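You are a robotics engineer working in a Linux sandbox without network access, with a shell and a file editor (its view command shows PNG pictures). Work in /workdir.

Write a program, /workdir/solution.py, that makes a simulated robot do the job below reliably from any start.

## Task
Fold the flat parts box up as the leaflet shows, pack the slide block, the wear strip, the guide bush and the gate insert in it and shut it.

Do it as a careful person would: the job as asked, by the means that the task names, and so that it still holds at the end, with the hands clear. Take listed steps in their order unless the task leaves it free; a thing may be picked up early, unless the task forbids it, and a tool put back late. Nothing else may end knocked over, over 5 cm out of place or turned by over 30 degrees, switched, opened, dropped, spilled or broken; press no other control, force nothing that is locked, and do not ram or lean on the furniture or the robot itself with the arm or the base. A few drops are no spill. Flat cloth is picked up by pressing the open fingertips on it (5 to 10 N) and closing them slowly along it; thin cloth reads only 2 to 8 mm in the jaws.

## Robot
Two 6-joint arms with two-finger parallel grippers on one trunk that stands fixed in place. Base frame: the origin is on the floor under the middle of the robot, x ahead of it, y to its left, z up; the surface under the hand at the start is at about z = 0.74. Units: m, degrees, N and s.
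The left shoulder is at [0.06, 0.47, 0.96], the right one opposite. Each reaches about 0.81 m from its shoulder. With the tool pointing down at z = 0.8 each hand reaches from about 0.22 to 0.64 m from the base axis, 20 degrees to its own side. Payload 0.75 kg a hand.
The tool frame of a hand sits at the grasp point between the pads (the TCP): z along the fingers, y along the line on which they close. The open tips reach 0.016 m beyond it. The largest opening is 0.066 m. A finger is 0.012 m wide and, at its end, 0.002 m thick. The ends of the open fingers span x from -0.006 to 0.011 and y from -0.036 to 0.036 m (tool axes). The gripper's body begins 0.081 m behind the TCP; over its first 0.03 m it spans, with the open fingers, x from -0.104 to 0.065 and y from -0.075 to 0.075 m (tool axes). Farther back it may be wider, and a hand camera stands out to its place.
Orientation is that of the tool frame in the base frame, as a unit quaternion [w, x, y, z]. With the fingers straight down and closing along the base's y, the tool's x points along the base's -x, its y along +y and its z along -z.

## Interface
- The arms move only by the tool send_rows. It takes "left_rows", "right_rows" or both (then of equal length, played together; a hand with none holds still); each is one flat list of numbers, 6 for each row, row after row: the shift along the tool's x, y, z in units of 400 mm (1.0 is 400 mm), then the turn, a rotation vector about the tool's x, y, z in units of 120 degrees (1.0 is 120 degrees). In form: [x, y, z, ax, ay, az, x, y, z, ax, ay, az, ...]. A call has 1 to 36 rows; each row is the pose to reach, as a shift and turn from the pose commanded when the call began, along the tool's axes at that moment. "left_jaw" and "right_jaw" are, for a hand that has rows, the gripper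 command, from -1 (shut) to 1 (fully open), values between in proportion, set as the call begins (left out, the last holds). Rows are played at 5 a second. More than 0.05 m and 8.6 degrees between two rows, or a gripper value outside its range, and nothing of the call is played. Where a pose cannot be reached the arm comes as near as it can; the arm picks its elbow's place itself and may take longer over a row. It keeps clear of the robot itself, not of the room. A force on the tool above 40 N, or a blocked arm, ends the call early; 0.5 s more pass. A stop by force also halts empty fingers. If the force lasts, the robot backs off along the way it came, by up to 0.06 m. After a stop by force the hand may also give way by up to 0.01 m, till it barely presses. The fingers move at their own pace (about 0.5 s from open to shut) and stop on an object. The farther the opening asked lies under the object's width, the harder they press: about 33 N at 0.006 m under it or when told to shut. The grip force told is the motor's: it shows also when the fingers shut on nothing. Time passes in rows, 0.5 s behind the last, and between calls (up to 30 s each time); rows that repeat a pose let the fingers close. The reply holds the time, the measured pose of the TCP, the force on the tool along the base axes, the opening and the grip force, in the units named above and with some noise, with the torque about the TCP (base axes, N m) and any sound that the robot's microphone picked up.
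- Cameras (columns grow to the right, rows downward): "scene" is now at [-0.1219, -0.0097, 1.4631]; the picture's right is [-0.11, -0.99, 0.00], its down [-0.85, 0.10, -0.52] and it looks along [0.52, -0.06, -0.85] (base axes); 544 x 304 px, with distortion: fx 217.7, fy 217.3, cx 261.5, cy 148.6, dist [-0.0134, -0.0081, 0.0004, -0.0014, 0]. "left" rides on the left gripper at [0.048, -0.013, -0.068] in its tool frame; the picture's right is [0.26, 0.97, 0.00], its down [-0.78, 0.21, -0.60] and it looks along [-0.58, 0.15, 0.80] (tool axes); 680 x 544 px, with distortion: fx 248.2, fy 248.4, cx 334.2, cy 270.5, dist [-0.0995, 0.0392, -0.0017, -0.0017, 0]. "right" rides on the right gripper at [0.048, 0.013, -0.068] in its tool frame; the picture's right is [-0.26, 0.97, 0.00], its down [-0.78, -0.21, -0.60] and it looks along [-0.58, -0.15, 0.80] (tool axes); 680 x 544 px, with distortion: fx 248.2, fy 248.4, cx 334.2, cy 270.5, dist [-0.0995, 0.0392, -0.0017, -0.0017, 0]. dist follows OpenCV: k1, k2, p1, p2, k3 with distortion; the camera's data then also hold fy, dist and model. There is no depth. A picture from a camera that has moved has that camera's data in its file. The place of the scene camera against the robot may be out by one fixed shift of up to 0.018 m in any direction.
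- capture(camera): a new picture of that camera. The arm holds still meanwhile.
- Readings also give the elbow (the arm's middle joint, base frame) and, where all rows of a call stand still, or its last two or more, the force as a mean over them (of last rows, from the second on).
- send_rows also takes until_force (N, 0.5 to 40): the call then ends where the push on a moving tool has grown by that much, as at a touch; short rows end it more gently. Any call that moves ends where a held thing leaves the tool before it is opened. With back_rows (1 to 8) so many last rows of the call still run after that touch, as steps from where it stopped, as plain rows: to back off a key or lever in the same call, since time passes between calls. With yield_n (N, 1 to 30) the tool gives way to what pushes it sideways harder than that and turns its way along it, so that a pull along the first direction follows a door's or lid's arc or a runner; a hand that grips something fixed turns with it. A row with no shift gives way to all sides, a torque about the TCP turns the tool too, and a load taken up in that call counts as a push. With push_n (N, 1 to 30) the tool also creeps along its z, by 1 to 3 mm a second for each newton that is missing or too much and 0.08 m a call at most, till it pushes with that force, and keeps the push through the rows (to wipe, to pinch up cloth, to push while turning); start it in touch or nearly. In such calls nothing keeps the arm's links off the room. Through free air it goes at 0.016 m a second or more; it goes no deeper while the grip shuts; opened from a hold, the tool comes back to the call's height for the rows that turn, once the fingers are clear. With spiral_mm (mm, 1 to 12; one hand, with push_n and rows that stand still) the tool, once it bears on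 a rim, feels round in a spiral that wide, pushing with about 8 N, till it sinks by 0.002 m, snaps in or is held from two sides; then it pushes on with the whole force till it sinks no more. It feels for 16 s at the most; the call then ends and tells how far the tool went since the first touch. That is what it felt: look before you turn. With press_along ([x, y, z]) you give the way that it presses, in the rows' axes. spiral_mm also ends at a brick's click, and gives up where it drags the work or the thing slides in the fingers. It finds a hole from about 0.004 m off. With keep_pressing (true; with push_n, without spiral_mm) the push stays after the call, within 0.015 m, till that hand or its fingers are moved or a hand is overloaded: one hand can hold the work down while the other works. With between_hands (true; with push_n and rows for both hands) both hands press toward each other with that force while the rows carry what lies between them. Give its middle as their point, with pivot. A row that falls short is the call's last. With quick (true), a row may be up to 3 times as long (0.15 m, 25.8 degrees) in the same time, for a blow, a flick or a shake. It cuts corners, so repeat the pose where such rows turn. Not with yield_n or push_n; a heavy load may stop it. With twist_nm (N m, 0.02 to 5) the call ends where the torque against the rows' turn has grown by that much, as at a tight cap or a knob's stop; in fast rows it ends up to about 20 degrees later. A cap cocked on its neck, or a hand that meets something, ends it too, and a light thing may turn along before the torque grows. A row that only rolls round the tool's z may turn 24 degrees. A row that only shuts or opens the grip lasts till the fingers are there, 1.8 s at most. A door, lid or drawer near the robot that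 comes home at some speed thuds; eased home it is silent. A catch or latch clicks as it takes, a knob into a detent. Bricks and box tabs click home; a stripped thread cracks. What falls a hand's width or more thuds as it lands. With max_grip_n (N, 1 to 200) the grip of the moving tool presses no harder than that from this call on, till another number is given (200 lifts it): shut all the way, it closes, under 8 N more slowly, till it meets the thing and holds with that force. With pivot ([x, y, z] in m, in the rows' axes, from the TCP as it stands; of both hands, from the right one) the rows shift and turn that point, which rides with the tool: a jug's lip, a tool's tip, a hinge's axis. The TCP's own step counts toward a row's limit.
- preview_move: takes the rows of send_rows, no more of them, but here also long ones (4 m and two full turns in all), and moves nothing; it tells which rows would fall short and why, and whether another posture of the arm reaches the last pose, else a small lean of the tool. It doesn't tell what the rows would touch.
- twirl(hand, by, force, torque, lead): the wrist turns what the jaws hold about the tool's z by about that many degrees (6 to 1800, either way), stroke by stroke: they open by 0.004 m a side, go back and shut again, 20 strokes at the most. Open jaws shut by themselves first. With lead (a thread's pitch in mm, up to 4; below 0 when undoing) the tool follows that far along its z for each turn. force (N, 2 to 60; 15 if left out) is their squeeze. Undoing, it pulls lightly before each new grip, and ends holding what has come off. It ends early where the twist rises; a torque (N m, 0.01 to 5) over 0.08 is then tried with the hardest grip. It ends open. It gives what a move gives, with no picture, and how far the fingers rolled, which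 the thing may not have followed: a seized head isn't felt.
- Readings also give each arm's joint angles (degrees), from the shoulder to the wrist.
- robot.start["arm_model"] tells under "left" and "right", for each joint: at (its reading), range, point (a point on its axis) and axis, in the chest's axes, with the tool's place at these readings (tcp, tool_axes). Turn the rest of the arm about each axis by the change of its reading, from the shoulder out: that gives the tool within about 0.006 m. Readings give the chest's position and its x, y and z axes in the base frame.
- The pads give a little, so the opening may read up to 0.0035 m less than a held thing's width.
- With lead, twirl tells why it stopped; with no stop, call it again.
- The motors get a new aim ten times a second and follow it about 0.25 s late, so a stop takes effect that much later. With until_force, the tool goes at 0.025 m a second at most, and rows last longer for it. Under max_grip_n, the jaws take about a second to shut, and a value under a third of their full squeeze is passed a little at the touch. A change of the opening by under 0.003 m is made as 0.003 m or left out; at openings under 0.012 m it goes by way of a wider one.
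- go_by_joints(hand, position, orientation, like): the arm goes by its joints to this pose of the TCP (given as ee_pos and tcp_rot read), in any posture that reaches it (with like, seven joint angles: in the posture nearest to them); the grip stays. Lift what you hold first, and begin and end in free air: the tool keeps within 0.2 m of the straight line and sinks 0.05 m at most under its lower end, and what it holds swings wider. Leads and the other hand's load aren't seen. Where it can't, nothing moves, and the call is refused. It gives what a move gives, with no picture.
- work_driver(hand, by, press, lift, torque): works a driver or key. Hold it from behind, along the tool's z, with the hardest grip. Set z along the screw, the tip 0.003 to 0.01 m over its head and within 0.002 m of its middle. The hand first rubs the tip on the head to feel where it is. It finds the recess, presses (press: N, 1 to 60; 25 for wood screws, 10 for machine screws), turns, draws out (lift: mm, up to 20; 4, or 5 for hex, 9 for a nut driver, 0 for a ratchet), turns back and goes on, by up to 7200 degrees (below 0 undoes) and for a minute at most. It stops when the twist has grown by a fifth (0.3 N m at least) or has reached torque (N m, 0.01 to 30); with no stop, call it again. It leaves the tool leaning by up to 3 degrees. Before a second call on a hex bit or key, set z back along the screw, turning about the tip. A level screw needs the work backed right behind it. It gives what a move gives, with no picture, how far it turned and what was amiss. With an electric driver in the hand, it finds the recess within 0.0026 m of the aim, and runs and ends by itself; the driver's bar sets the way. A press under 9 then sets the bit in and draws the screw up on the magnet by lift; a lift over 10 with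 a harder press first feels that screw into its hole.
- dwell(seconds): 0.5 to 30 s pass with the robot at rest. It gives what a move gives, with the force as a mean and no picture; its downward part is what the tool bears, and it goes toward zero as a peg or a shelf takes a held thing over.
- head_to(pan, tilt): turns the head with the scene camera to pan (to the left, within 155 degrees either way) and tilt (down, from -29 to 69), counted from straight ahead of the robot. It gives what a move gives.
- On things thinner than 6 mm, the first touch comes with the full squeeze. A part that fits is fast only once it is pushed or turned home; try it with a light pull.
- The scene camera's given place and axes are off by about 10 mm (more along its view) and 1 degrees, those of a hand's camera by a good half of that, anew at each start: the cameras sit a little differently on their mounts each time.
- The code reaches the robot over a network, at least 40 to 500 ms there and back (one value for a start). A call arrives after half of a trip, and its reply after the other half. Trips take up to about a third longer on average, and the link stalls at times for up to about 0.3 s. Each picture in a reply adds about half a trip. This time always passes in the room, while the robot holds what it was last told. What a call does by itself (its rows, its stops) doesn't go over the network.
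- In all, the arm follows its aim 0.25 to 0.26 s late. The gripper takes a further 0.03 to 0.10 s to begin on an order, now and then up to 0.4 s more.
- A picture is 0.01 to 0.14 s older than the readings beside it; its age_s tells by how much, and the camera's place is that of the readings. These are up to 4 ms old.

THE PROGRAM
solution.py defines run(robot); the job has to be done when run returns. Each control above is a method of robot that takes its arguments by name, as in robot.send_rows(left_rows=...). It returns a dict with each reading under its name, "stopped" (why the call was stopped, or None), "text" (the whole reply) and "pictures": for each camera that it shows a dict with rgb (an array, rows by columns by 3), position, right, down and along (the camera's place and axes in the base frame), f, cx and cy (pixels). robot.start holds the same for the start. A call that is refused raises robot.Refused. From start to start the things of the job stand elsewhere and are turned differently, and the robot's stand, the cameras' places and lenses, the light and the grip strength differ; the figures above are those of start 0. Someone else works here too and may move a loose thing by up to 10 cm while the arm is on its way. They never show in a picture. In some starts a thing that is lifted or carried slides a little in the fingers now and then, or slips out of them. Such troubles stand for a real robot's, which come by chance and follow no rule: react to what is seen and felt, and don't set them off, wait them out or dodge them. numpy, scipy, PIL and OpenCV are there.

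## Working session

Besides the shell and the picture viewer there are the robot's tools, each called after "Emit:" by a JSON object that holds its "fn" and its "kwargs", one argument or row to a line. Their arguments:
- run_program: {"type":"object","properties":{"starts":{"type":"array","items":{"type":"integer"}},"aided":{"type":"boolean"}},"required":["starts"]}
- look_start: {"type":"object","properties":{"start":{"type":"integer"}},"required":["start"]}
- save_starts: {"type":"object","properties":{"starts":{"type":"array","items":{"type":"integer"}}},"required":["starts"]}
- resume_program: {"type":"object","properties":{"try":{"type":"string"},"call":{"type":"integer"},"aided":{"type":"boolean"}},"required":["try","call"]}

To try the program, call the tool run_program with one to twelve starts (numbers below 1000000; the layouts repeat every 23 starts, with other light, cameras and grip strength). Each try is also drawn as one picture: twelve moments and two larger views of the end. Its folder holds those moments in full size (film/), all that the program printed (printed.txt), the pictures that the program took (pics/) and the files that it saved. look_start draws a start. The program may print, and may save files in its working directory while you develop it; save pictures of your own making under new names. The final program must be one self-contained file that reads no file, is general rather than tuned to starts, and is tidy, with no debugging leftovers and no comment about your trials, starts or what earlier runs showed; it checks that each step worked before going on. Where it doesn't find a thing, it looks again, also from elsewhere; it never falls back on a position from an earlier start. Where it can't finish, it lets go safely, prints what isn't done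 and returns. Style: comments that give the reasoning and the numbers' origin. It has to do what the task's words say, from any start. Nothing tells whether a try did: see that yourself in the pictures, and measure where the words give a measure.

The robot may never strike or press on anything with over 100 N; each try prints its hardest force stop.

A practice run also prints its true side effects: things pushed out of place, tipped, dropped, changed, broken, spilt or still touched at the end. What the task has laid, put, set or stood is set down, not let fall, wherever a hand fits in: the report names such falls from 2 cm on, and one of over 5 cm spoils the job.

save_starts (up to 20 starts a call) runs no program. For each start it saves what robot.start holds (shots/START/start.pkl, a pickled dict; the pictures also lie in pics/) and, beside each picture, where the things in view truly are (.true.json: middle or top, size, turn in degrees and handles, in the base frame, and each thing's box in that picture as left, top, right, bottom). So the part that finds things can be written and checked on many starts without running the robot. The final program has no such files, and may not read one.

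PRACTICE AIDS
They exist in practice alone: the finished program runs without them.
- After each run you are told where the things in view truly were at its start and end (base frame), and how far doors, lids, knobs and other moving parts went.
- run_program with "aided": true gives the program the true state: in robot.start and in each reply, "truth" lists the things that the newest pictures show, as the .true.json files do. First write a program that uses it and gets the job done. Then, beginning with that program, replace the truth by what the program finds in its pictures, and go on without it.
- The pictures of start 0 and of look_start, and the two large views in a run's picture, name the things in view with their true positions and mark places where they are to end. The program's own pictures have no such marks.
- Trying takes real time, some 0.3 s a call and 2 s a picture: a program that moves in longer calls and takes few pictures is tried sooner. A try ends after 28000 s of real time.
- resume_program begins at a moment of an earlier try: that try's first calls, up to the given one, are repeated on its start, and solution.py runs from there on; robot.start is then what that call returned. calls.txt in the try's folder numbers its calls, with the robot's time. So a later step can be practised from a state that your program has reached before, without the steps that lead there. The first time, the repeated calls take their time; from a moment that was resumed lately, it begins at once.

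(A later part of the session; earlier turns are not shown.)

```bash
cd /workdir; cat src/d_arm.py; cat /tmp/ring.py; cat dev/dbg.py dev/e.py dev/vload.py
```

```text
# ---------------------------------------------------------------- the arms
# Link sizes and joint ranges follow from robot.start["arm_model"].
UPPER_ARM, ELBOW_SET, FOREARM, HAND = 0.3059, 11.31 * DEG, 0.300, 0.1997
RANGES = np.radians([[-175, 175], [-104, 70], [2, 178], [-175, 175], [-105, 126], [-175, 175]])
# Friction leaves each joint this far short of its aim, and gravity pulls it this far beyond it
# for each metre that the hand stands out from it (aim against reading, over free moves).
DEAD_BAND = np.radians([0.1, 0.75, 0.35, 0.17, 0.25, 0.17])
SAG = np.radians([0, 2.5, 1.7, 1.0, 1.0, 0])
# The servos' stiffness (N m a radian), from the readings while pressing on the table.
STIFFNESS = np.array([43, 265, 227, 10.4, 37, 10.4])
# The robot's own deck overhangs the table, and the arms stop 30 mm short of it (mapped with preview_move).
DECK_EDGE, DECK_TOP, DECK_GAP = 0.15, 0.82, 30 * MM
OPEN = 66 * MM
FULL_GRIP = 200
LONGEST_ROW = (45 * MM, 8 * DEG)
# Middle of a fingertip's end in tool axes, the jaws shut; the end is 10 mm wide.
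TIP = np.array([3.2, 0, 16]) * MM


def finger(side, opening=OPEN):
    """End of the inner face of the finger on the tool's +y (1) or -y (-1) side."""
    return TIP + Y * side * opening / 2


def placed(point, R, at=TIP):
    """Tool pose with axes R that brings the tool point `at` to a point."""
    return pose(R, point - R @ at)


def raised(T, height):
    return pose(None, Z * height) @ T


def backed(T, distance):
    return T @ pose(None, -Z * distance)


def heading(angle):
    return np.array([np.cos(angle), np.sin(angle), 0])


def leaning(tilt, toward, y):
    """Tool axes with the hand leaning from upright toward a level direction."""
    return axes(-Z * np.cos(tilt) - unit(toward) * np.sin(tilt), y)


# Corners of the gripper's body and of the wrist behind it, from the robot's description.
BODY = np.array([(x, y, z) for x in (-0.104, 0.065) for y in (-0.075, 0.075) for z in (-0.081, -0.111)]
                + [(x, y, -HAND) for x in (-0.04, 0.04) for y in (-0.04, 0.04)])


def hand_balls(T, opening):
    """The hand as spheres (centres, radii): slide rail, brackets, wrist and the tapering fingers."""
    balls = [(0, y, -100, 26) for y in (-50, -25, 0, 25, 50)] + [(-50, 0, -110, 30), (-78, 0, -110, 30), (45, 0, -88, 25)]
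    balls += [(0, 0, z, 40) for z in (-140, -180, -220)]
    balls += [(x, s * (opening / MM / 2 + r), z, r) for s in (1, -1)
              for x, z, r in ((3, 10, 4), (2, -5, 8), (0, -25, 13), (0, -50, 18), (0, -70, 20))]
    balls = np.array(balls) * MM
    return carry(T, balls[:, :3]), balls[:, 3]


OPEN_HAND = hand_balls(np.eye(4), OPEN)


def deck_room(T):
    centres = carry(T, OPEN_HAND[0])
    return (np.hypot((centres[:, 0] - DECK_EDGE).clip(0), (centres[:, 2] - DECK_TOP).clip(0)) - OPEN_HAND[1]).min() - DECK_GAP


def clearance(T, opening, points):
    centres, radii = hand_balls(T, opening)
    return (np.linalg.norm(centres[:, None] - points, axis=2) - radii[:, None]).min()


class Push:
    """A tool pose in which the tool point `at` also presses with a force (N, base axes)."""

    def __init__(self, T, force=(0, 0, 0), at=TIP):
        self.T, self.force, self.at = T, np.asarray(force, float), at


def between(A, B, share):
    return pose(A[:3, :3] @ turn(share * rotvec_of(A[:3, :3].T @ B[:3, :3])), A[:3, 3] + share * (B[:3, 3] - A[:3, 3]))


def apart(A, B):
    return np.linalg.norm(A[:3, 3] - B[:3, 3]), np.linalg.norm(rotvec_of(A[:3, :3].T @ B[:3, :3]))


def line(A, B, step=10 * MM):
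    """Poses from just after A to B, a step (or 0.6 degrees for each of its mm) apart."""
    shift, angle = apart(A, B)
    n = int(max(shift / step, angle / min(7 * DEG, step * 10)) + 0.999) or 1
    return [between(A, B, k / n) for k in range(1, n + 1)]


class Arm:
    """One arm: its kinematics, what calibration found, and what it was last told."""

    def __init__(self, name):
        self.name = name
        self.side = 1 if name == "left" else -1
        self.shoulder = np.array([0.06, 0.47 * self.side, 0.96])
        g = self.side
        view = np.column_stack([[0.256 * g, 0.9667, 0], [-0.7757, 0.2055 * g, -0.5968], [-0.577, 0.1526 * g, 0.8024]])
        self.mount = pose(Rotation.from_matrix(view).as_matrix(), [0.0475, -0.0127 * g, -0.0673])
        self.zero_errors = np.zeros(6)   # true joint angles less their readings
        self.mount_error = np.zeros(6)
        self.lead = np.zeros(6)          # how far the aim is set ahead, against friction
        self.trim = np.zeros(6)
        self.told = self.goal = self.aim = self.aim_joints = self.joints = self.read_pose = self.force = self.width = None

    def forward(self, q):
        g = -self.side
        R = turn(Z * g * q[0])
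        elbow = self.shoulder + R @ turn(Y * (q[1] + ELBOW_SET)) @ Z * UPPER_ARM
        R = R @ turn(Y * (q[1] + q[2]))
        wrist = elbow + R[:, 2] * FOREARM
        R = R @ turn(Z * g * q[3]) @ turn(Y * q[4]) @ turn(Z * g * q[5])
        return pose(R, wrist + R[:, 2] * HAND)

    def jacobian(self, q, at):
        """Shift of a tool point (rows 0 to 2) and turn of the tool (3 to 5) for each joint."""
        T = self.forward(q)
        moved = [self.forward(q + 1e-4 * e) for e in np.eye(6)]
        return np.column_stack([np.r_[carry(M, at) - carry(T, at), rotvec_of(M[:3, :3] @ T[:3, :3].T)] for M in moved]) / 1e-4

    def give(self, push, direction):
        """How far (m) a newton along a direction moves the pressing point against the servos."""
        return np.sum((direction @ self.jacobian(self.reach(push.T), push.at)[:3]) ** 2 / STIFFNESS)

    def solve(self, T):
        """True joint angles for a tool pose, elbow up and wrist bent down; None if out of reach."""
        g = -self.side
        w = T[:3, 3] - T[:3, 2] * HAND - self.shoulder
        d = np.linalg.norm(w)
        if not 0.1 < d < UPPER_ARM + FOREARM - 0.2 * MM:
            return None
        heading, pitch = np.arctan2(w[1], w[0]), np.arctan2(np.hypot(w[0], w[1]), w[2])
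        q2 = pitch - np.arccos((UPPER_ARM ** 2 + d * d - FOREARM ** 2) / (2 * UPPER_ARM * d)) - ELBOW_SET
        q3 = pitch + np.arccos((FOREARM ** 2 + d * d - UPPER_ARM ** 2) / (2 * FOREARM * d)) - q2
        M = (turn(Z * heading) @ turn(Y * (q2 + q3))).T @ T[:3, :3]
        return np.array([g * heading, q2, q3, g * np.arctan2(M[1, 2], M[0, 2]), np.arccos(np.clip(M[2, 2], -1, 1)),
                         g * np.arctan2(M[2, 1], -M[2, 0])])

    def reach(self, T):
        q = self.solve(T)
        if q is None:
            raise Mishap(f"the {self.name} hand cannot reach {np.round(T[:3, 3], 3)}")
        return q

    def ease(self, T):
        """How far (radians) a pose keeps from the joints' stops, the stretched elbow and wrist, and the deck (2 mm a degree)."""
        q = self.solve(T)
        if q is None:
            return -1.0
        q = q - self.zero_errors
        return min((q - RANGES[:, 0]).min(), (RANGES[:, 1] - q).min(), q[2] - 22 * DEG, q[4] - 8 * DEG,
                   deck_room(self.forward(q)) * DEG / (2 * MM))

    def path_ease(self, path):
        """The least ease along a path; none if a joint would have to flip on the way."""
        ease = min(self.ease(T) for T in path)
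        if ease > 0 and np.abs(np.diff([self.solve(T) for T in path], axis=0)).max() > 150 * DEG:
            return -1.0
        return ease

    def read(self, reply):
        w, x, y, z = reply[self.name + "_tcp_rot"]
        self.read_pose = pose(Rotation.from_quat([x, y, z, w]).as_matrix(), reply[self.name + "_ee_pos"])
        self.joints = np.radians(np.delete(reply[self.name + "_joint angles"], 2))
        self.force = np.array(reply.get(self.name + "_mean force", reply[self.name + "_force"]))
        self.width = reply[self.name + "_width"]

    def corrected(self, joints, read_pose, zero_errors):
        return self.forward(joints + zero_errors) @ inverse(self.forward(joints)) @ read_pose

    @property
    def tool(self):
        """Where the tool truly is."""
        return self.corrected(self.joints, self.read_pose, self.zero_errors)

    @property
    def camera(self):
        return self.tool @ self.mount @ nudge(self.mount_error)

    def lag(self, at=TIP):
        """From where a tool point is to where it was sent."""
        return carry(self.aim, at) - carry(self.tool, at)

    def restart(self):
        """Drop the last aim and go on from where the hand stands."""
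        self.aim, self.aim_joints = self.tool, self.joints + self.zero_errors
        self.goal, self.lead, self.trim = Push(self.aim), np.zeros(6), np.zeros(6)

    def order_for(self, goal):
        """The pose to ask for so that the tool, coming from its last aim, truly gets to a pose or Push."""
        self.goal = goal if isinstance(goal, Push) else Push(goal)
        T = self.goal.T
        q = self.reach(T)
        if self.aim_joints is not None:
            self.lead = np.clip(self.lead + 4 * (q - self.aim_joints), -DEAD_BAND, DEAD_BAND)
        self.aim, self.aim_joints = T, q
        levers = -self.jacobian(q, -0.09 * Z)[2]
        strain = self.goal.force @ self.jacobian(q, self.goal.at)[:3] / STIFFNESS
        # Pressing down takes the arm's weight off its joints, and with it part of their friction.
        lead = self.lead * np.clip(1 + self.goal.force[2] / 40, 0.5, 1)
        return self.forward(q - self.zero_errors - SAG * levers + strain + lead + self.trim)

    def correct(self, at):
        """Shift the joints' aims by what the readings still lack; a degree counts as a millimetre."""
        tool = self.tool
        weights = np.r_[[1 / MM] * 3, [1 / DEG] * 3]
        J = self.jacobian(self.aim_joints, at) * weights[:, None]
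        miss = np.r_[carry(self.aim, at) - carry(tool, at), rotvec_of(self.aim[:3, :3] @ tool[:3, :3].T)] * weights
        lack = np.linalg.solve(J.T @ J + np.eye(6) / DEG ** 2, J.T @ miss)
        off = np.abs(lack) * np.linalg.norm(J, axis=0) > 0.4
        pulling = self.lead * np.sign(lack) > 0.5 * DEAD_BAND
        self.trim = np.clip(self.trim + lack * (off & pulling), -1.5 * DEG, 1.5 * DEG)
        self.lead = np.where(off & ~pulling, DEAD_BAND * np.sign(lack), self.lead)


class Hands:
    """Sends the moves of both arms and keeps their readings."""

    def __init__(self, robot):
        self.robot = robot
        self.left, self.right = self.arms = Arm("left"), Arm("right")
        self.clicks = 0
        self.take(robot.start)
        for arm in self.arms:
            arm.told = arm.read_pose
            arm.restart()

    def take(self, reply):
        self.reply = reply
        self.clicks += reply["text"].count("click")
        for arm in self.arms:
            arm.read(reply)

    def send(self, control, arm, order, **call):
        """Make a call that ends at the pose `order`, and keep track of the pose that the robot counts the next rows from."""
        try:
            self.take(control(**call))
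        except self.robot.Refused as refusal:
            arm.restart()
            raise Mishap(f"refused: {refusal}")
        arm.told, stopped = order, self.reply["stopped"]
        if stopped or "out of reach" in self.reply["text"]:
            log('   STOP', news(self.reply))  #DBG
            # A stop makes both hands hold where they stand; a pose out of reach, only the one.
            for each in self.arms if stopped else [arm]:
                each.told = each.read_pose
            arm.restart()
            raise Mishap(stopped or "out of reach")

    def go(self, arm, T):
        """Travel through free air, by the joints."""
        arm.trim = np.zeros(6)
        order = arm.order_for(T)
        x, y, z, w = Rotation.from_matrix(order[:3, :3]).as_quat()
        self.send(self.robot.go_by_joints, arm, order, hand=arm.name, position=order[:3, 3].tolist(), orientation=[w, x, y, z],
                  like=np.insert(np.degrees(arm.aim_joints), 2, 0).tolist())

    def play(self, arm, path, jaw=None, **options):
        """Play tool poses or Pushes at five a second; the jaws get their new opening as the first begins."""
        orders = [arm.told]
        try:
            for goal in path:
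                last, new = orders[-1], arm.order_for(goal)
                n = 1 + int(max(np.divide(apart(last, new), LONGEST_ROW)))
                orders += [between(last, new, (i + 1) / n) for i in range(n)]
        except Mishap:
            arm.restart()
            raise
        if jaw is not None:
            options[arm.name + "_jaw"] = float(np.clip(2 * jaw / OPEN - 1, -1, 1))
        for first in range(1, len(orders), 36):
            steps = [inverse(arm.told) @ order for order in orders[first:first + 36]]
            options[arm.name + "_rows"] = [float(r) for T in steps for r in (*T[:3, 3] / 0.4, *rotvec_of(T[:3, :3]) / (120 * DEG))]
            self.send(self.robot.send_rows, arm, orders[first + len(steps) - 1], **options)

    def slide(self, arm, path, **options):
        """Like play, where card is meant to slide out of the jaws: the robot's stop for that is passed over."""
        for _ in range(2):
            try:
                return self.play(arm, path, **options)
            except Mishap as why:
                row = re.search(r"row (\d+).*left the tool", str(why))
                if not row:
                    raise
                path = path[min(int(row[1]), len(path)) - 1:]
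                other = self.left if arm is self.right else self.right
                self.play(other, [other.goal])
        self.play(arm, path, **options)

    def move(self, arm, *poses, step=10 * MM, **options):
        """Straight lines through the poses."""
        path = [arm.aim]
        for T in poses:
            path += line(path[-1], T, step)
        self.play(arm, path[1:], **options)

    def set_jaws(self, arm, opening, squeeze=FULL_GRIP):
        self.play(arm, [arm.goal], opening, max_grip_n=squeeze)

    def settle(self, arm, at=TIP, within=1.2 * MM):
        """In free air: work off what friction has left of the last move."""
        for _ in range(4):
            if np.linalg.norm(arm.lag(at)) < within:
                break
            arm.correct(at)
            self.play(arm, [arm.aim])

    def look(self, arm):
        """A picture from a hand; opening the jaws clears the view and lets the arm come to rest."""
        self.set_jaws(arm, OPEN)
        view = View(self.robot.capture(camera=arm.name)["pictures"][arm.name])
        view.camera = arm.camera
        keep(self, view, arm.name)  #DBG
        return view
exec(open('/workdir/dev/vload.py').read())
import glob
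def greyness(views,name,T):
    size=np.array(PARTS[name][0])*MM
    corners=carry(T,np.array([(x,y,z) for x in (-.5,.5) for y in (-.5,.5) for z in (-.5,.5)])*size)
    ring=carry(T,np.insert(top_edges(name)[:32,:2]*MM*(1+12*MM/size[:2]),2,-size[2]/2,1))
    out=[]
    for v in views:
        hull=cv2.convexHull(v.project(corners).astype(np.float32))
        px=v.project(ring); ok=v.shows(px)&np.array([cv2.pointPolygonTest(hull,tuple(map(float,p)),True)<-1 for p in px])
        out+=list((v.sample(v.pale,px)/(v.sample(v.rgb[...,2].astype(np.float32),px)+5))[ok])
    return np.array(out)
A=[];B=[]
for run in sorted(glob.glob('/workdir/runs/08[01]_*')):
    M=meta(run); ns=[int(m[1]) for l in open(run+'/log.txt') for m in [re.match(r'  parts (\d+)',l)] if m]
    for m in M['views']:
        if m['n'] not in ns: continue
        v=rview(run,m)
        for t in m['truth']:
            if t['name'] in PARTS and t['centre'][2]>0.757:
                T=pose(turn(Z*t['yaw']*DEG),np.array(t['centre'])+M['off'])
                g=greyness([v],t['name'],T)
                if len(g)>4: A.append((np.mean(g>0.22),np.median(g),len(g),run[-12:],m['n'],t['name']))
            if t['name']=='grey kit board':
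                for a in range(0,360,90):
                    T=pose(turn(Z*t['yaw']*DEG),np.array(t['centre'])+M['off']+heading((t['yaw']+a)*DEG)*(t['size'][a//90%2]/2+0.028)+Z*0.003)
                    if T[0,3]<0.27 or T[0,3]>0.58 or T[1,3]<0.0: continue
                    g=greyness([v],'gate insert',T)
                    if len(g)>4: B.append((np.mean(g>0.22),np.median(g),len(g),run[-12:],m['n'],a))
print(len(A),len(B))
print(np.percentile([a[0] for a in A],[0,1,5,25,50]),np.percentile([a[1] for a in A],[0,1,5,25,50,100])*100)
print(np.percentile([a[0] for a in B],[50,75,95,99,100]),np.percentile([a[1] for a in B],[0,50,75,95,99,100])*100)
for a in sorted(A)[:10]: print('%.2f %.2f'%a[:2],a[2:])
for a in sorted(B)[-10:]: print('%.2f %.2f'%a[:2],a[2:])
import pickle, time, json, base64, zlib, traceback
np.set_printoptions(precision=1,suppress=True,linewidth=200)
LOG=open('log.txt','w')
def log(*a,**k): print(*a,file=LOG,**k); LOG.flush()
SHORT={'right side':'RS','left side':'LS','back wall':'BW','front wall':'FW','wall top':'WT','inner wall':'IW','right back ear':'RBE','left back ear':'LBE','right front ear':'RFE','left front ear':'LFE','lid':'LID','lid flap':'FLAP','right lid wing':'RW','left lid wing':'LW'}
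TRUE={'right side':'right side','left side':'left side','back wall':'back','front wall':'front','wall top':'top','inner wall':'inner','right back ear':'right back ear','left back ear':'left back ear','right front ear':'right front ear','left front ear':'left front ear','lid':'lid','lid flap':'flap','right lid wing':'right wing','left lid wing':'left wing'}
ABB={TRUE[k]:v for k,v in SHORT.items()}
def tstr(r):
    o=[]
    T={t['name'].replace('flat parts box','').strip():t for t in r.get('truth') or []}
    if '' in T: t=T['']; o.append('[%.0f %.0f %.0f y%d t%s]'%(*(np.array(t['centre'])*1000),t['yaw'],t['tilt']))
    o+=['%s=%d'%(SHORT[n],round(T[n]['now'])) for n in SHORT if n in T and abs(T[n]['now'])>1.5]
    return ' '.join(o)
def true_box(r,old=None):
    T={t['name'].replace('flat parts box','').strip():t for t in r.get('truth') or []}
    if '' not in T: return old
    t=T['']; yaw=t['yaw']*DEG
    f=dict(old.folds) if old else {}
    f.update({TRUE[n]:t['now']*DEG for n,t in T.items() if n in TRUE})
    return Box(T['']['centre'][0],T['']['centre'][1],yaw,f)
class Count:
    def __init__(s,r,n=0): s.r=r; s.n=n; s.start=r.start; s.Refused=r.Refused; s.truth=r.start; s.all={}; s.aided=bool(r.start.get('truth'))
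    def __getattr__(s,k):
        f=getattr(s.r,k)
        def g(**kw):
            try: r=f(**kw)
            except s.Refused as e: log('   REFUSED',k,str(e)[:200]); raise
            s.n+=1
            if r.get('truth') and k=='capture': s.truth=r; s.all.update({t['name']:t for t in r['truth']})
            for x in r.get('text','').split('\n'):
                if any(k in x.lower() for k in ('click','sound','heard','thud','crack')): log('   SOUND',s.n,x[:200])
            return r
        return g
def inbox(box,p): return carry(inverse(box.frame),p)/MM
def fing(a,box,side=-1): return 'B%s A%s w%.1f'%(inbox(box,carry(a.tool,finger(-side,a.width)))[1:],inbox(box,carry(a.tool,finger(side,a.width)))[1:],a.width/MM)
def bstr(b): return '[%.1f %.1f y%.1f] '%(b.x/MM,b.y/MM,b.yaw/DEG)+' '.join('%s=%d'%(SHORT[k],round(b.folds[n]/DEG)) for k,n in TRUE.items() if abs(b.folds[n])>1.5*DEG)
def bdict(b): return b and dict(x=b.x,y=b.y,yaw=b.yaw,folds=dict(b.folds))
META=[]; FITS=[]; JOB=[None]
def keep(H,v,cam):
    v.n=H.robot.n; cv2.imwrite('v%04d.jpg'%v.n,v.rgb[...,::-1],[cv2.IMWRITE_JPEG_QUALITY,94,cv2.IMWRITE_JPEG_SAMPLING_FACTOR,cv2.IMWRITE_JPEG_SAMPLING_FACTOR_444])
    META.append(dict(n=v.n,cam=cam,focal=v.focal,centre=v.centre,dist=v.dist,camera=v.camera,truth=H.robot.truth.get('truth'),box=JOB[0] and bdict(JOB[0].box)))
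def dump(job): pickle.dump(dict(views=META,fits=FITS,off=getattr(job,'off',None)),open('meta.pkl','wb'))
VERBOSE=[False]; PEEK=[True]; LAST=None; CK={}
def peek(H,arm):
    if not (H.robot.aided and PEEK[0]): return ''
    H.robot.capture(camera=arm.name); return tstr(H.robot.truth)
def tips(f,what):
    a=f.arm; o=[]
    for sd in (-f.side,f.side):
        p=carry(a.tool,finger(sd,a.width))-f.pin; o.append('(%.1f %.1f)'%((p@f.out-f.inset)/MM,(p[2]+CARD)/MM))
    log('    .',what,'A',o[0],'B',o[1],'w %.1f g %.1f'%(a.width/MM,f.hands.reply[a.name+'_grasp_force']),a.force,peek(f.hands,a) if VERBOSE[0] else '')
def calibrated(job):
    t=true_box(job.hands.robot.truth)
    job.off=np.array([job.box.x-t.x,job.box.y-t.y,0]) if t else np.zeros(3); log('OFF',job.off/MM,'scene err',job.scene_error[:3,3]/MM,rotvec_of(job.scene_error[:3,:3])/DEG)
def judged(job,box,outcomes,least):
    R=job.hands.robot; t=true_box(dict(truth=list(R.all.values())),box) if R.aided else None
    unsure=outcomes[0]
    FITS.append(dict(views=[v.n for v in job.views[-3:] if hasattr(v,'n')],prior=bdict(job.box),unsure=unsure,outcomes=outcomes,got=bdict(box),fit=box.fit,true=bdict(t)))
    doubt=' doubt %.1f'%(box.doubt/DEG) if unsure else ''
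    if t is None or t is box: log('  seen',R.n,'fit %.2f'%box.fit+doubt,'|',bstr(box) if unsure else bstr(box).split(']')[0]+']'); return box
    t=t.changed(shift=job.off); e=np.array([box.x-t.x,box.y-t.y])/MM; de={n:(box.folds[n]-t.folds[n])/DEG for n in CREASES}
    bad=np.hypot(*e)>12 or abs(wrap(box.yaw-t.yaw))>4*DEG or max(map(abs,de.values()))>10
    log('  seen',R.n,'fit %.2f'%box.fit+doubt,'err %.0f %.0f %.0f'%(*e,wrap(box.yaw-t.yaw)/DEG),' '.join('%s%+d'%(ABB[n],d) for n,d in de.items() if abs(d)>3.5),'WRONG' if bad else '','|',bstr(t) if unsure or bad else bstr(t).split(']')[0]+']')
    return box
def news(r): return ' / '.join(x for x in r['text'].split('\n') if x and not x.startswith(('left_','right_','time:','chest ','head pan','left joints allow','right joints allow')))[:230]
def checkpoint(job,what):
    H=job.hands; k=[w for w,_ in job.steps()].index(what); log('STEP',k,what,'call',H.robot.n,'t=%.0f'%H.reply['time'],'real %.0f'%(time.time()-T0))
    if job.bench is None: return
    d=dict(step=k,n=H.robot.n,key=np.r_[H.left.joints,H.right.joints],arms=[{**vars(a),'goal':vars(a.goal)} for a in H.arms],box=bdict(job.box),bare=np.packbits(job.bench.distance>0),
           more={k:v for k,v in vars(job).items() if k not in ('hands','box','bench','views')},all=H.robot.all)
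    open('step%02d.ck'%k,'wb').write(zlib.compress(pickle.dumps(d))); dump(job)
T0=time.time()
def begin(job,robot):
    JOB[0]=job; H=job.hands; H.robot=Count(robot)
    if robot.start['time']<1: return job,0
    key=np.r_[H.left.joints,H.right.joints]
    d=min((pickle.loads(zlib.decompress(base64.b64decode(c))) for c in CK.values()),key=lambda d:np.abs(d['key']-key).max()); log('resumed, key off %.2f deg'%(np.abs(d['key']-key).max()/DEG))
    H.robot.n=d['n']; H.robot.all=d['all']
    for a,v in zip(H.arms,d['arms']): vars(a).update(v); a.goal=Push(**v['goal'])
    vars(job).update(d['more']); job.box=Box(**d['box']); job.bench=Bench.__new__(Bench)
    bare=np.unpackbits(d['bare'])[:len(MAP_X)*len(MAP_Y)].reshape(len(MAP_X),-1)
    job.bench.distance=(cv2.distanceTransform(bare,cv2.DIST_L2,5)-cv2.distanceTransform(1-bare,cv2.DIST_L2,5))*GRID
    job.views=[H.look(H.right)]
    return job,d['step']
def finish(job,left):
    H=job.hands; H.robot.capture(camera='scene'); log('END','DONE' if not left else 'FAILED','t=%.0f'%H.reply['time'],'real %.0f'%(time.time()-T0),tstr(H.robot.truth)); dump(job)
def hand_gap(H):
    (a,ra),(b,rb)=[hand_balls(x.tool,x.width) for x in H.arms]
    return (np.linalg.norm(a[:,None]-b,axis=2)-ra[:,None]-rb).min()
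def parted(job,seen):
    A=job.hands.robot.all; o=[]
    for n,T in seen.items():
        e='' if n not in A else ' e%.0f z%.0f'%(np.linalg.norm((T[:3,3]-job.off-A[n]['centre'])[:2])/MM,(T[2,3]-A[n]['centre'][2])/MM)
        o.append('%s %.2f [%.0f %.0f %.0f]%s'%(n.split()[1],scores[n],*inbox(job.box,T[:3,3]),e))
    log('  parts',job.hands.robot.n,' | '.join(o))
LAST=None; PEEK[0]=False
exec(open('/workdir/dev/load.py').read())
import os
def log(*a): pass
_d=open('/workdir/dev/dbg.py').read().replace("LOG=open('log.txt','w')","LOG=open('/dev/null','w')"); exec(_d)
def vload(f):
    d=pickle.load(open(f,'rb')); c=d['camera']
    rgb=d['rgb'] if 'rgb' in d else cv2.imdecode(d['png'],1)
    v=View(dict(rgb=rgb,f=d['focal'][0],fy=d['focal'][1],cx=d['centre'][0],cy=d['centre'][1],dist=d['dist'],right=c[:3,0],down=c[:3,1],along=c[:3,2],position=c[:3,3]))
    b=d['box'] and Box(**d['box']); return v,b,true_box(d,b),d
def rview(run,m):
    c=m['camera']; rgb=cv2.imread(f"{run}/v{m['n']:04d}.jpg")[...,::-1].copy()
    v=View(dict(rgb=rgb,f=m['focal'][0],fy=m['focal'][1],cx=m['centre'][0],cy=m['centre'][1],dist=m['dist'],right=c[:3,0],down=c[:3,1],along=c[:3,2],position=c[:3,3])); v.n=m['n']; return v
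def meta(run): return pickle.load(open(run+'/meta.pkl','rb'))
def overlay(v,box,k=1):
    im=cv2.resize(v.rgb,None,fx=k,fy=k,interpolation=cv2.INTER_CUBIC); o=Outline(v,box); o.snap(2)
    for p,f,d in zip(o.pixels,o.found,o.offset): cv2.circle(im,tuple(int(a) for a in (p+.5)*k),1,(0,255,0) if f and abs(d)<1.2 else (255,0,0),-1)
    return im
def save(f,im): cv2.imwrite(f,im[...,::-1])
def fitcases(pattern):
    import glob
    for run in sorted(glob.glob('/workdir/runs/'+pattern)):
        M=meta(run); V={m['n']:m for m in M['views']}
        for f in M['fits']:
            if f['true'] and f['views']: yield run,f,(lambda run=run,f=f,V=V:[rview(run,V[n]) for n in f['views']]),Box(**f['prior']),Box(**f['got']),Box(**f['true']).changed(shift=M['off'])
```

```bash
cd /workdir; ls runs | tail -14; grep -n "STEP 13" -A 130 runs/081_start103/log.txt | cut -c1-200
```

```text
080_start90
080_start91
081_start100
081_start101
081_start102
081_start103
081_start105
081_start107
081_start108
081_start112
081_start93
081_start96
081_start97
081_start99
198:STEP 13 pack the slide block call 628 t=996 real 1721
199-  parts 632 strip 0.80 [-309 -191 9] e5 z-11 | block 0.79 [-227 -295 21] e2 z0 | bush 0.76 [-327 -279 10] e8 z-11 | insert 0.75 [-213 -210 20] e2 z0
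200-  parts 635 block 0.80 [-227 -295 21] e2 z0 | insert 0.74 [-213 -210 20] e2 z0 | bush 0.73 [-317 -280 21] e1 z0 | strip 0.71 [-302 -196 20] e4 z0
201-  MISHAP the slide block and its place are not both within reach
202-  seen 642 fit 0.93 err -0 -0 0   | [340.5 -151.9 y-161.0]
203- slide to [330.0 -100.0 y-155.0] R
204-   route room 75 of 15
205-  seen 645 fit 0.91 err -0 -0 -0   | [340.5 -151.9 y-161.0]
206-   route room 74 of 15
207-   grip 1.8 [-0.6  0.2  0.6]  seen 658 fit 0.87 err 0 1 -0   | [328.5 -101.9 y-155.0]
208-  parts 662 block 0.84 [-247 -220 21] e2 z0 | insert 0.76 [-223 -137 20] e4 z0 | bush 0.73 [-334 -194 21] e1 z0
209-  parts 665 block 0.82 [-246 -219 21] e2 z0 | insert 0.77 [-222 -136 20] e3 z0 | bush 0.75 [-334 -194 21] e1 z0 | strip 0.69 [-308 -113 20] e6 z0
210-  parts 668 insert 0.81 [-223 -136 20] e2 z0 | block 0.76 [-246 -219 21] e2 z0
211-   left ease 6 room 8 w 32 lean 22
212-   width 31.6 [ 1.1 -0.   1.5]
213-   STOP stops so far: 1, the hardest at 40 N / stopped in row 7 (left hand): the held thing left the tool; the commanded pose is now the measured one
214-  MISHAP stopped in row 7 (left hand): the held thing left the tool; the commanded pose is now the measured one
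215-  seen 683 fit 0.84 err 0 0 -0   | [328.5 -101.9 y-155.0]
216-  parts 687 insert 0.76 [-223 -136 20] e2 z0 | block 0.75 [-205 -176 21] e4 z-7 | bush 0.74 [-334 -195 21] e1 z0
217-  parts 690 insert 0.75 [-223 -136 20] e2 z0 | bush 0.74 [-335 -194 21] e1 z0 | strip 0.71 [-310 -111 20] e3 z0
218-  parts 693 strip 0.80 [-309 -112 20] e4 z0 | bush 0.75 [-343 -193 10] e8 z-11 | insert 0.74 [-223 -136 20] e2 z0 | block 0.71 [-207 -175 21] e3 z-7
219-  parts 696 strip 0.80 [-310 -112 20] e4 z0 | insert 0.75 [-223 -136 20] e2 z0 | block 0.72 [-206 -177 21] e5 z-7
220-  parts 699 insert 0.83 [-223 -136 20] e2 z0 | block 0.67 [-200 -177 21] e8 z-7
221-   left ease 6 room 3 w 32 lean 22
222-  MISHAP a finger has come down on something beside the slide block
223-  seen 711 fit 0.86 err 1 0 -0   | [328.5 -101.9 y-155.0]
224-  parts 715 block 0.86 [-206 -166 21] e2 z0 | strip 0.81 [-310 -112 20] e4 z0 | bush 0.73 [-341 -194 10] e6 z-11 | insert 0.73 [-225 -130 20] e3 z0
225-  parts 718 block 0.85 [-206 -166 21] e2 z0 | strip 0.81 [-310 -112 20] e4 z0 | insert 0.74 [-226 -130 20] e2 z0
226-  parts 721 block 0.84 [-206 -166 21] e2 z0 | insert 0.83 [-225 -130 20] e2 z0
227-   left ease 6 room 5 w 32 lean 22
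228-  MISHAP a finger has come down on something beside the slide block
229-   STOP stops so far: 2, the hardest at 40 N / stopped in row 1 (left hand): the force on the tool passed its limit at 40 N (the readings are from after the stop); the commanded pose is now the me
230-  seen 734 fit 0.85 err 0 0 -0   | [328.5 -101.9 y-155.0]
231-  parts 738 block 0.86 [-206 -166 21] e2 z0 | strip 0.81 [-310 -112 20] e4 z0 | insert 0.75 [-226 -126 20] e2 z0 | bush 0.73 [-342 -194 10] e6 z-11
232-  parts 741 block 0.84 [-206 -166 21] e2 z0 | strip 0.77 [-310 -111 20] e3 z0 | insert 0.76 [-226 -126 20] e2 z0 | bush 0.74 [-335 -193 21] e1 z0
233-  parts 744 block 0.83 [-206 -166 21] e2 z0 | insert 0.83 [-226 -126 20] e2 z0
234-   left ease 6 room 4 w 32 lean 22
235-  MISHAP a finger has come down on something beside the slide block
236-  seen 759 fit 0.86 err 0 0 -0   | [328.5 -101.9 y-155.0]
237-  parts 763 block 0.86 [-207 -166 21] e2 z0 | strip 0.81 [-311 -111 20] e2 z0 | insert 0.74 [-228 -122 20] e2 z0 | bush 0.73 [-342 -193 10] e5 z-11
238-  parts 766 block 0.84 [-207 -166 21] e2 z0 | strip 0.81 [-310 -112 20] e4 z0 | insert 0.74 [-228 -122 20] e2 z0
239-  parts 769 block 0.83 [-207 -166 21] e2 z0 | insert 0.82 [-228 -122 20] e2 z0
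240-   left ease 6 room 3 w 32 lean 22
241-  MISHAP a finger has come down on something beside the slide block
242-  seen 784 fit 0.85 err 0 0 -0   | [328.5 -101.9 y-155.0]
243-  parts 788 block 0.85 [-207 -165 21] e1 z0 | strip 0.81 [-311 -111 20] e2 z0 | insert 0.74 [-228 -118 20] e2 z0 | bush 0.73 [-342 -193 10] e5 z-11
244-  parts 791 block 0.84 [-206 -166 21] e2 z0 | strip 0.81 [-310 -112 20] e4 z0 | insert 0.74 [-229 -119 20] e2 z0
245-  parts 794 insert 0.83 [-229 -119 20] e2 z0 | block 0.83 [-206 -166 21] e2 z0
246-   left ease 6 room 3 w 32 lean 22
247-  MISHAP a finger has come down on something beside the slide block
248-  seen 806 fit 0.87 err 0 1 -0   | [328.5 -101.9 y-155.0]
249-  parts 810 block 0.85 [-207 -165 21] e1 z0 | strip 0.81 [-311 -110 20] e2 z0 | insert 0.74 [-231 -112 20] e2 z0 | bush 0.73 [-335 -193 21] e1 z0
250-  parts 813 block 0.83 [-207 -166 21] e2 z0 | strip 0.81 [-311 -111 20] e3 z0 | insert 0.74 [-231 -112 20] e2 z0
251-  parts 816 insert 0.83 [-231 -112 20] e2 z0 | block 0.83 [-207 -166 21] e2 z0
252-   left ease 6 room 4 w 32 lean 22
253-   width 31.6 [0.5 0.3 0.8]
254-   carried 31.6 [-1.7  1.  -0.6]
255-   down 31.6 [-1.3  1.3 -2.6] [-9.3 18.   3.8]
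256-  parts 834 block 0.79 [-36 28 12] e1 z-0
257-  seen 841 fit 0.86 err 1 0 -0   | [328.5 -101.9 y-155.0]
258-STEP 14 pack the wear strip call 841 t=1354 real 2283
259-  parts 845 strip 0.83 [-312 -112 20] e2 z0 | insert 0.80 [-233 -114 20] e3 z0 | bush 0.75 [-343 -196 10] e7 z-11
260-  parts 848 strip 0.80 [-316 -108 9] e4 z-11 | insert 0.77 [-232 -115 20] e4 z0 | bush 0.75 [-336 -195 21] e2 z0
261-  parts 851 strip 0.86 [-318 -111 9] e5 z-11 | bush 0.82 [-345 -202 10] e13 z-11
262-   left ease 6 room 9 w 28 lean 22
263-  MISHAP a finger has come down on something beside the wear strip
264-  seen 863 fit 0.85 err 0 0 -0   | [328.5 -101.9 y-155.0]
265-  parts 867 strip 0.83 [-311 -112 20] e3 z0 | insert 0.80 [-234 -111 10] e2 z-10 | bush 0.75 [-343 -195 10] e7 z-11
266-  parts 870 strip 0.81 [-316 -107 9] e4 z-11 | insert 0.78 [-232 -114 20] e3 z0 | bush 0.75 [-336 -195 21] e2 z0
267-  parts 873 strip 0.86 [-319 -111 9] e5 z-11 | bush 0.82 [-346 -202 10] e13 z-11
268-   left ease 6 room 9 w 28 lean 22
269-  MISHAP a finger has come down on something beside the wear strip
270-  seen 885 fit 0.84 err 1 0 -0   | [328.5 -101.9 y-155.0]
271-  parts 889 strip 0.83 [-312 -112 20] e2 z0 | insert 0.81 [-235 -111 10] e3 z-10 | bush 0.76 [-336 -195 21] e1 z0
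272-  parts 892 strip 0.80 [-316 -107 9] e4 z-11 | insert 0.78 [-232 -115 20] e4 z0 | bush 0.76 [-336 -195 21] e2 z0
273-  parts 895 strip 0.86 [-319 -111 9] e6 z-11 | bush 0.82 [-345 -202 10] e12 z-11
274-   left ease 6 room 9 w 28 lean 22
275-  MISHAP a finger has come down on something beside the wear strip
276-  seen 908 fit 0.85 err 1 0 -0   | [328.5 -101.9 y-155.0]
277-  parts 912 strip 0.83 [-316 -109 9] e4 z-11 | insert 0.81 [-234 -111 10] e2 z-10 | bush 0.76 [-343 -196 10] e7 z-11
278-  parts 915 strip 0.80 [-316 -108 9] e4 z-11 | insert 0.78 [-232 -115 20] e4 z0 | bush 0.75 [-336 -195 21] e2 z0
279-  parts 918 strip 0.86 [-319 -112 9] e6 z-11 | bush 0.81 [-346 -203 10] e13 z-11
280-   left ease 6 room 10 w 28 lean 22
281-  MISHAP a finger has come down on something beside the wear strip
282-  seen 930 fit 0.86 err 1 0 -0   | [328.5 -101.9 y-155.0]
283-  parts 934 strip 0.83 [-311 -113 20] e3 z0 | insert 0.81 [-234 -111 10] e2 z-10 | bush 0.74 [-343 -196 10] e7 z-11
284-  parts 937 strip 0.80 [-311 -114 20] e5 z0 | insert 0.78 [-232 -115 20] e4 z0 | bush 0.75 [-336 -196 21] e2 z0
285-  parts 940 strip 0.86 [-312 -111 20] e2 z0 | bush 0.81 [-336 -195 21] e1 z0
286-   left ease 6 room 9 w 28 lean 22
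287-   width 27.6 [ 0.4 -0.9  0.8]
288-   carried 27.6 [0.8 0.1 0.4]
289-   down 27.6 [-2.   2.9 -4.7] [ 0.2 -0.7  3.4]
290-  parts 957 strip 0.86 [34 30 11] e1 z-0
291-  seen 964 fit 0.85 err 0 0 -0   | [328.5 -101.9 y-155.0]
292-STEP 15 pack the guide bush call 964 t=1541 real 2525
293-  parts 968 insert 0.80 [-232 -115 20] e5 z0 | bush 0.75 [-341 -193 10] e4 z-11
294-  parts 971 insert 0.78 [-232 -115 20] e5 z0 | bush 0.74 [-335 -195 21] e3 z0
295-  parts 974 bush 0.82 [-335 -195 21] e3 z0
296-   left ease 12 room 7 w 36 lean 12
297-   width 0.0 [ 0.4  0.3 -0. ]
298-  MISHAP the guide bush is not in the jaws
299-  seen 989 fit 0.85 err 0 0 0   | [328.5 -101.9 y-155.0]
300-  parts 993 insert 0.79 [-232 -115 20] e4 z0 | bush 0.73 [-266 -202 21] e2 z0
301-  parts 996 insert 0.77 [-234 -110 10] e3 z-10 | bush 0.72 [-267 -200 21] e1 z0
302-  parts 999 bush 0.77 [-266 -200 21] e1 z0 | insert 0.68 [-233 -114 20] e3 z0
303-   left ease 12 room 7 w 36 lean 12
304-   width 35.2 [-0.3  0.2  1.1]
305-   carried 35.2 [-0.2 -0.5  0.9]
306-   down 35.2 [-1.1  0.3 -2.7] [-1.1  4.4  7. ]
307-  parts 1023 bush 0.73 [-36 -24 12] e1 z-0 | block 0.72 [-35 27 12] e1 z-0
308-  seen 1030 fit 0.85 err 0 0 0   | [328.5 -101.9 y-155.0]
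309-STEP 16 pack the gate insert call 1030 t=1647 real 2674
310-  parts 1034 insert 0.75 [-238 -109 10] e6 z-10
311-  parts 1037 insert 0.75 [-233 -113 20] e2 z0
312-  parts 1040 insert 0.82 [-233 -113 20] e2 z0
313-   left ease 12 room 9 w 34 lean 12
314-   width 33.6 [ 0.9 -0.3  1.2]
315-   carried 33.6 [-0.6 -1.1  0.2]
316-   down 33.6 [-0.6  0.4 -2.6] [-1.3  3.6  5.5]
317-  parts 1057 strip 0.86 [34 29 11] e0 z-0 | insert 0.82 [34 -23 11] e1 z0 | bush 0.79 [-37 -24 12] e2 z-0
318-  seen 1064 fit 0.85 err 0 0 0   | [328.5 -101.9 y-155.0]
319-STEP 17 shut the lid call 1064 t=1698 real 2736
320- shut
321-  seen 1067 fit 0.77 err 0 0 -0   | [328.5 -101.9 y-155.0]
322-      [-2.3  0.9 -2.5]
323-     pinch  [ 2.3 -1.9 -0.6] 48.4
324-     pinch  [ 3.  -2.8 -1. ] 44.8
325-     pinch  [ 3.3 -3.6 -0.7] 40.8
326-     pinch  [ 3.9 -3.9 -1.1] 35.6
327-     pinch  [ 5.7 -6.  -1.6] 30.8
328-      [ 5.8 -5.8 -1.4] [-3.9 -9.   2.4]
```

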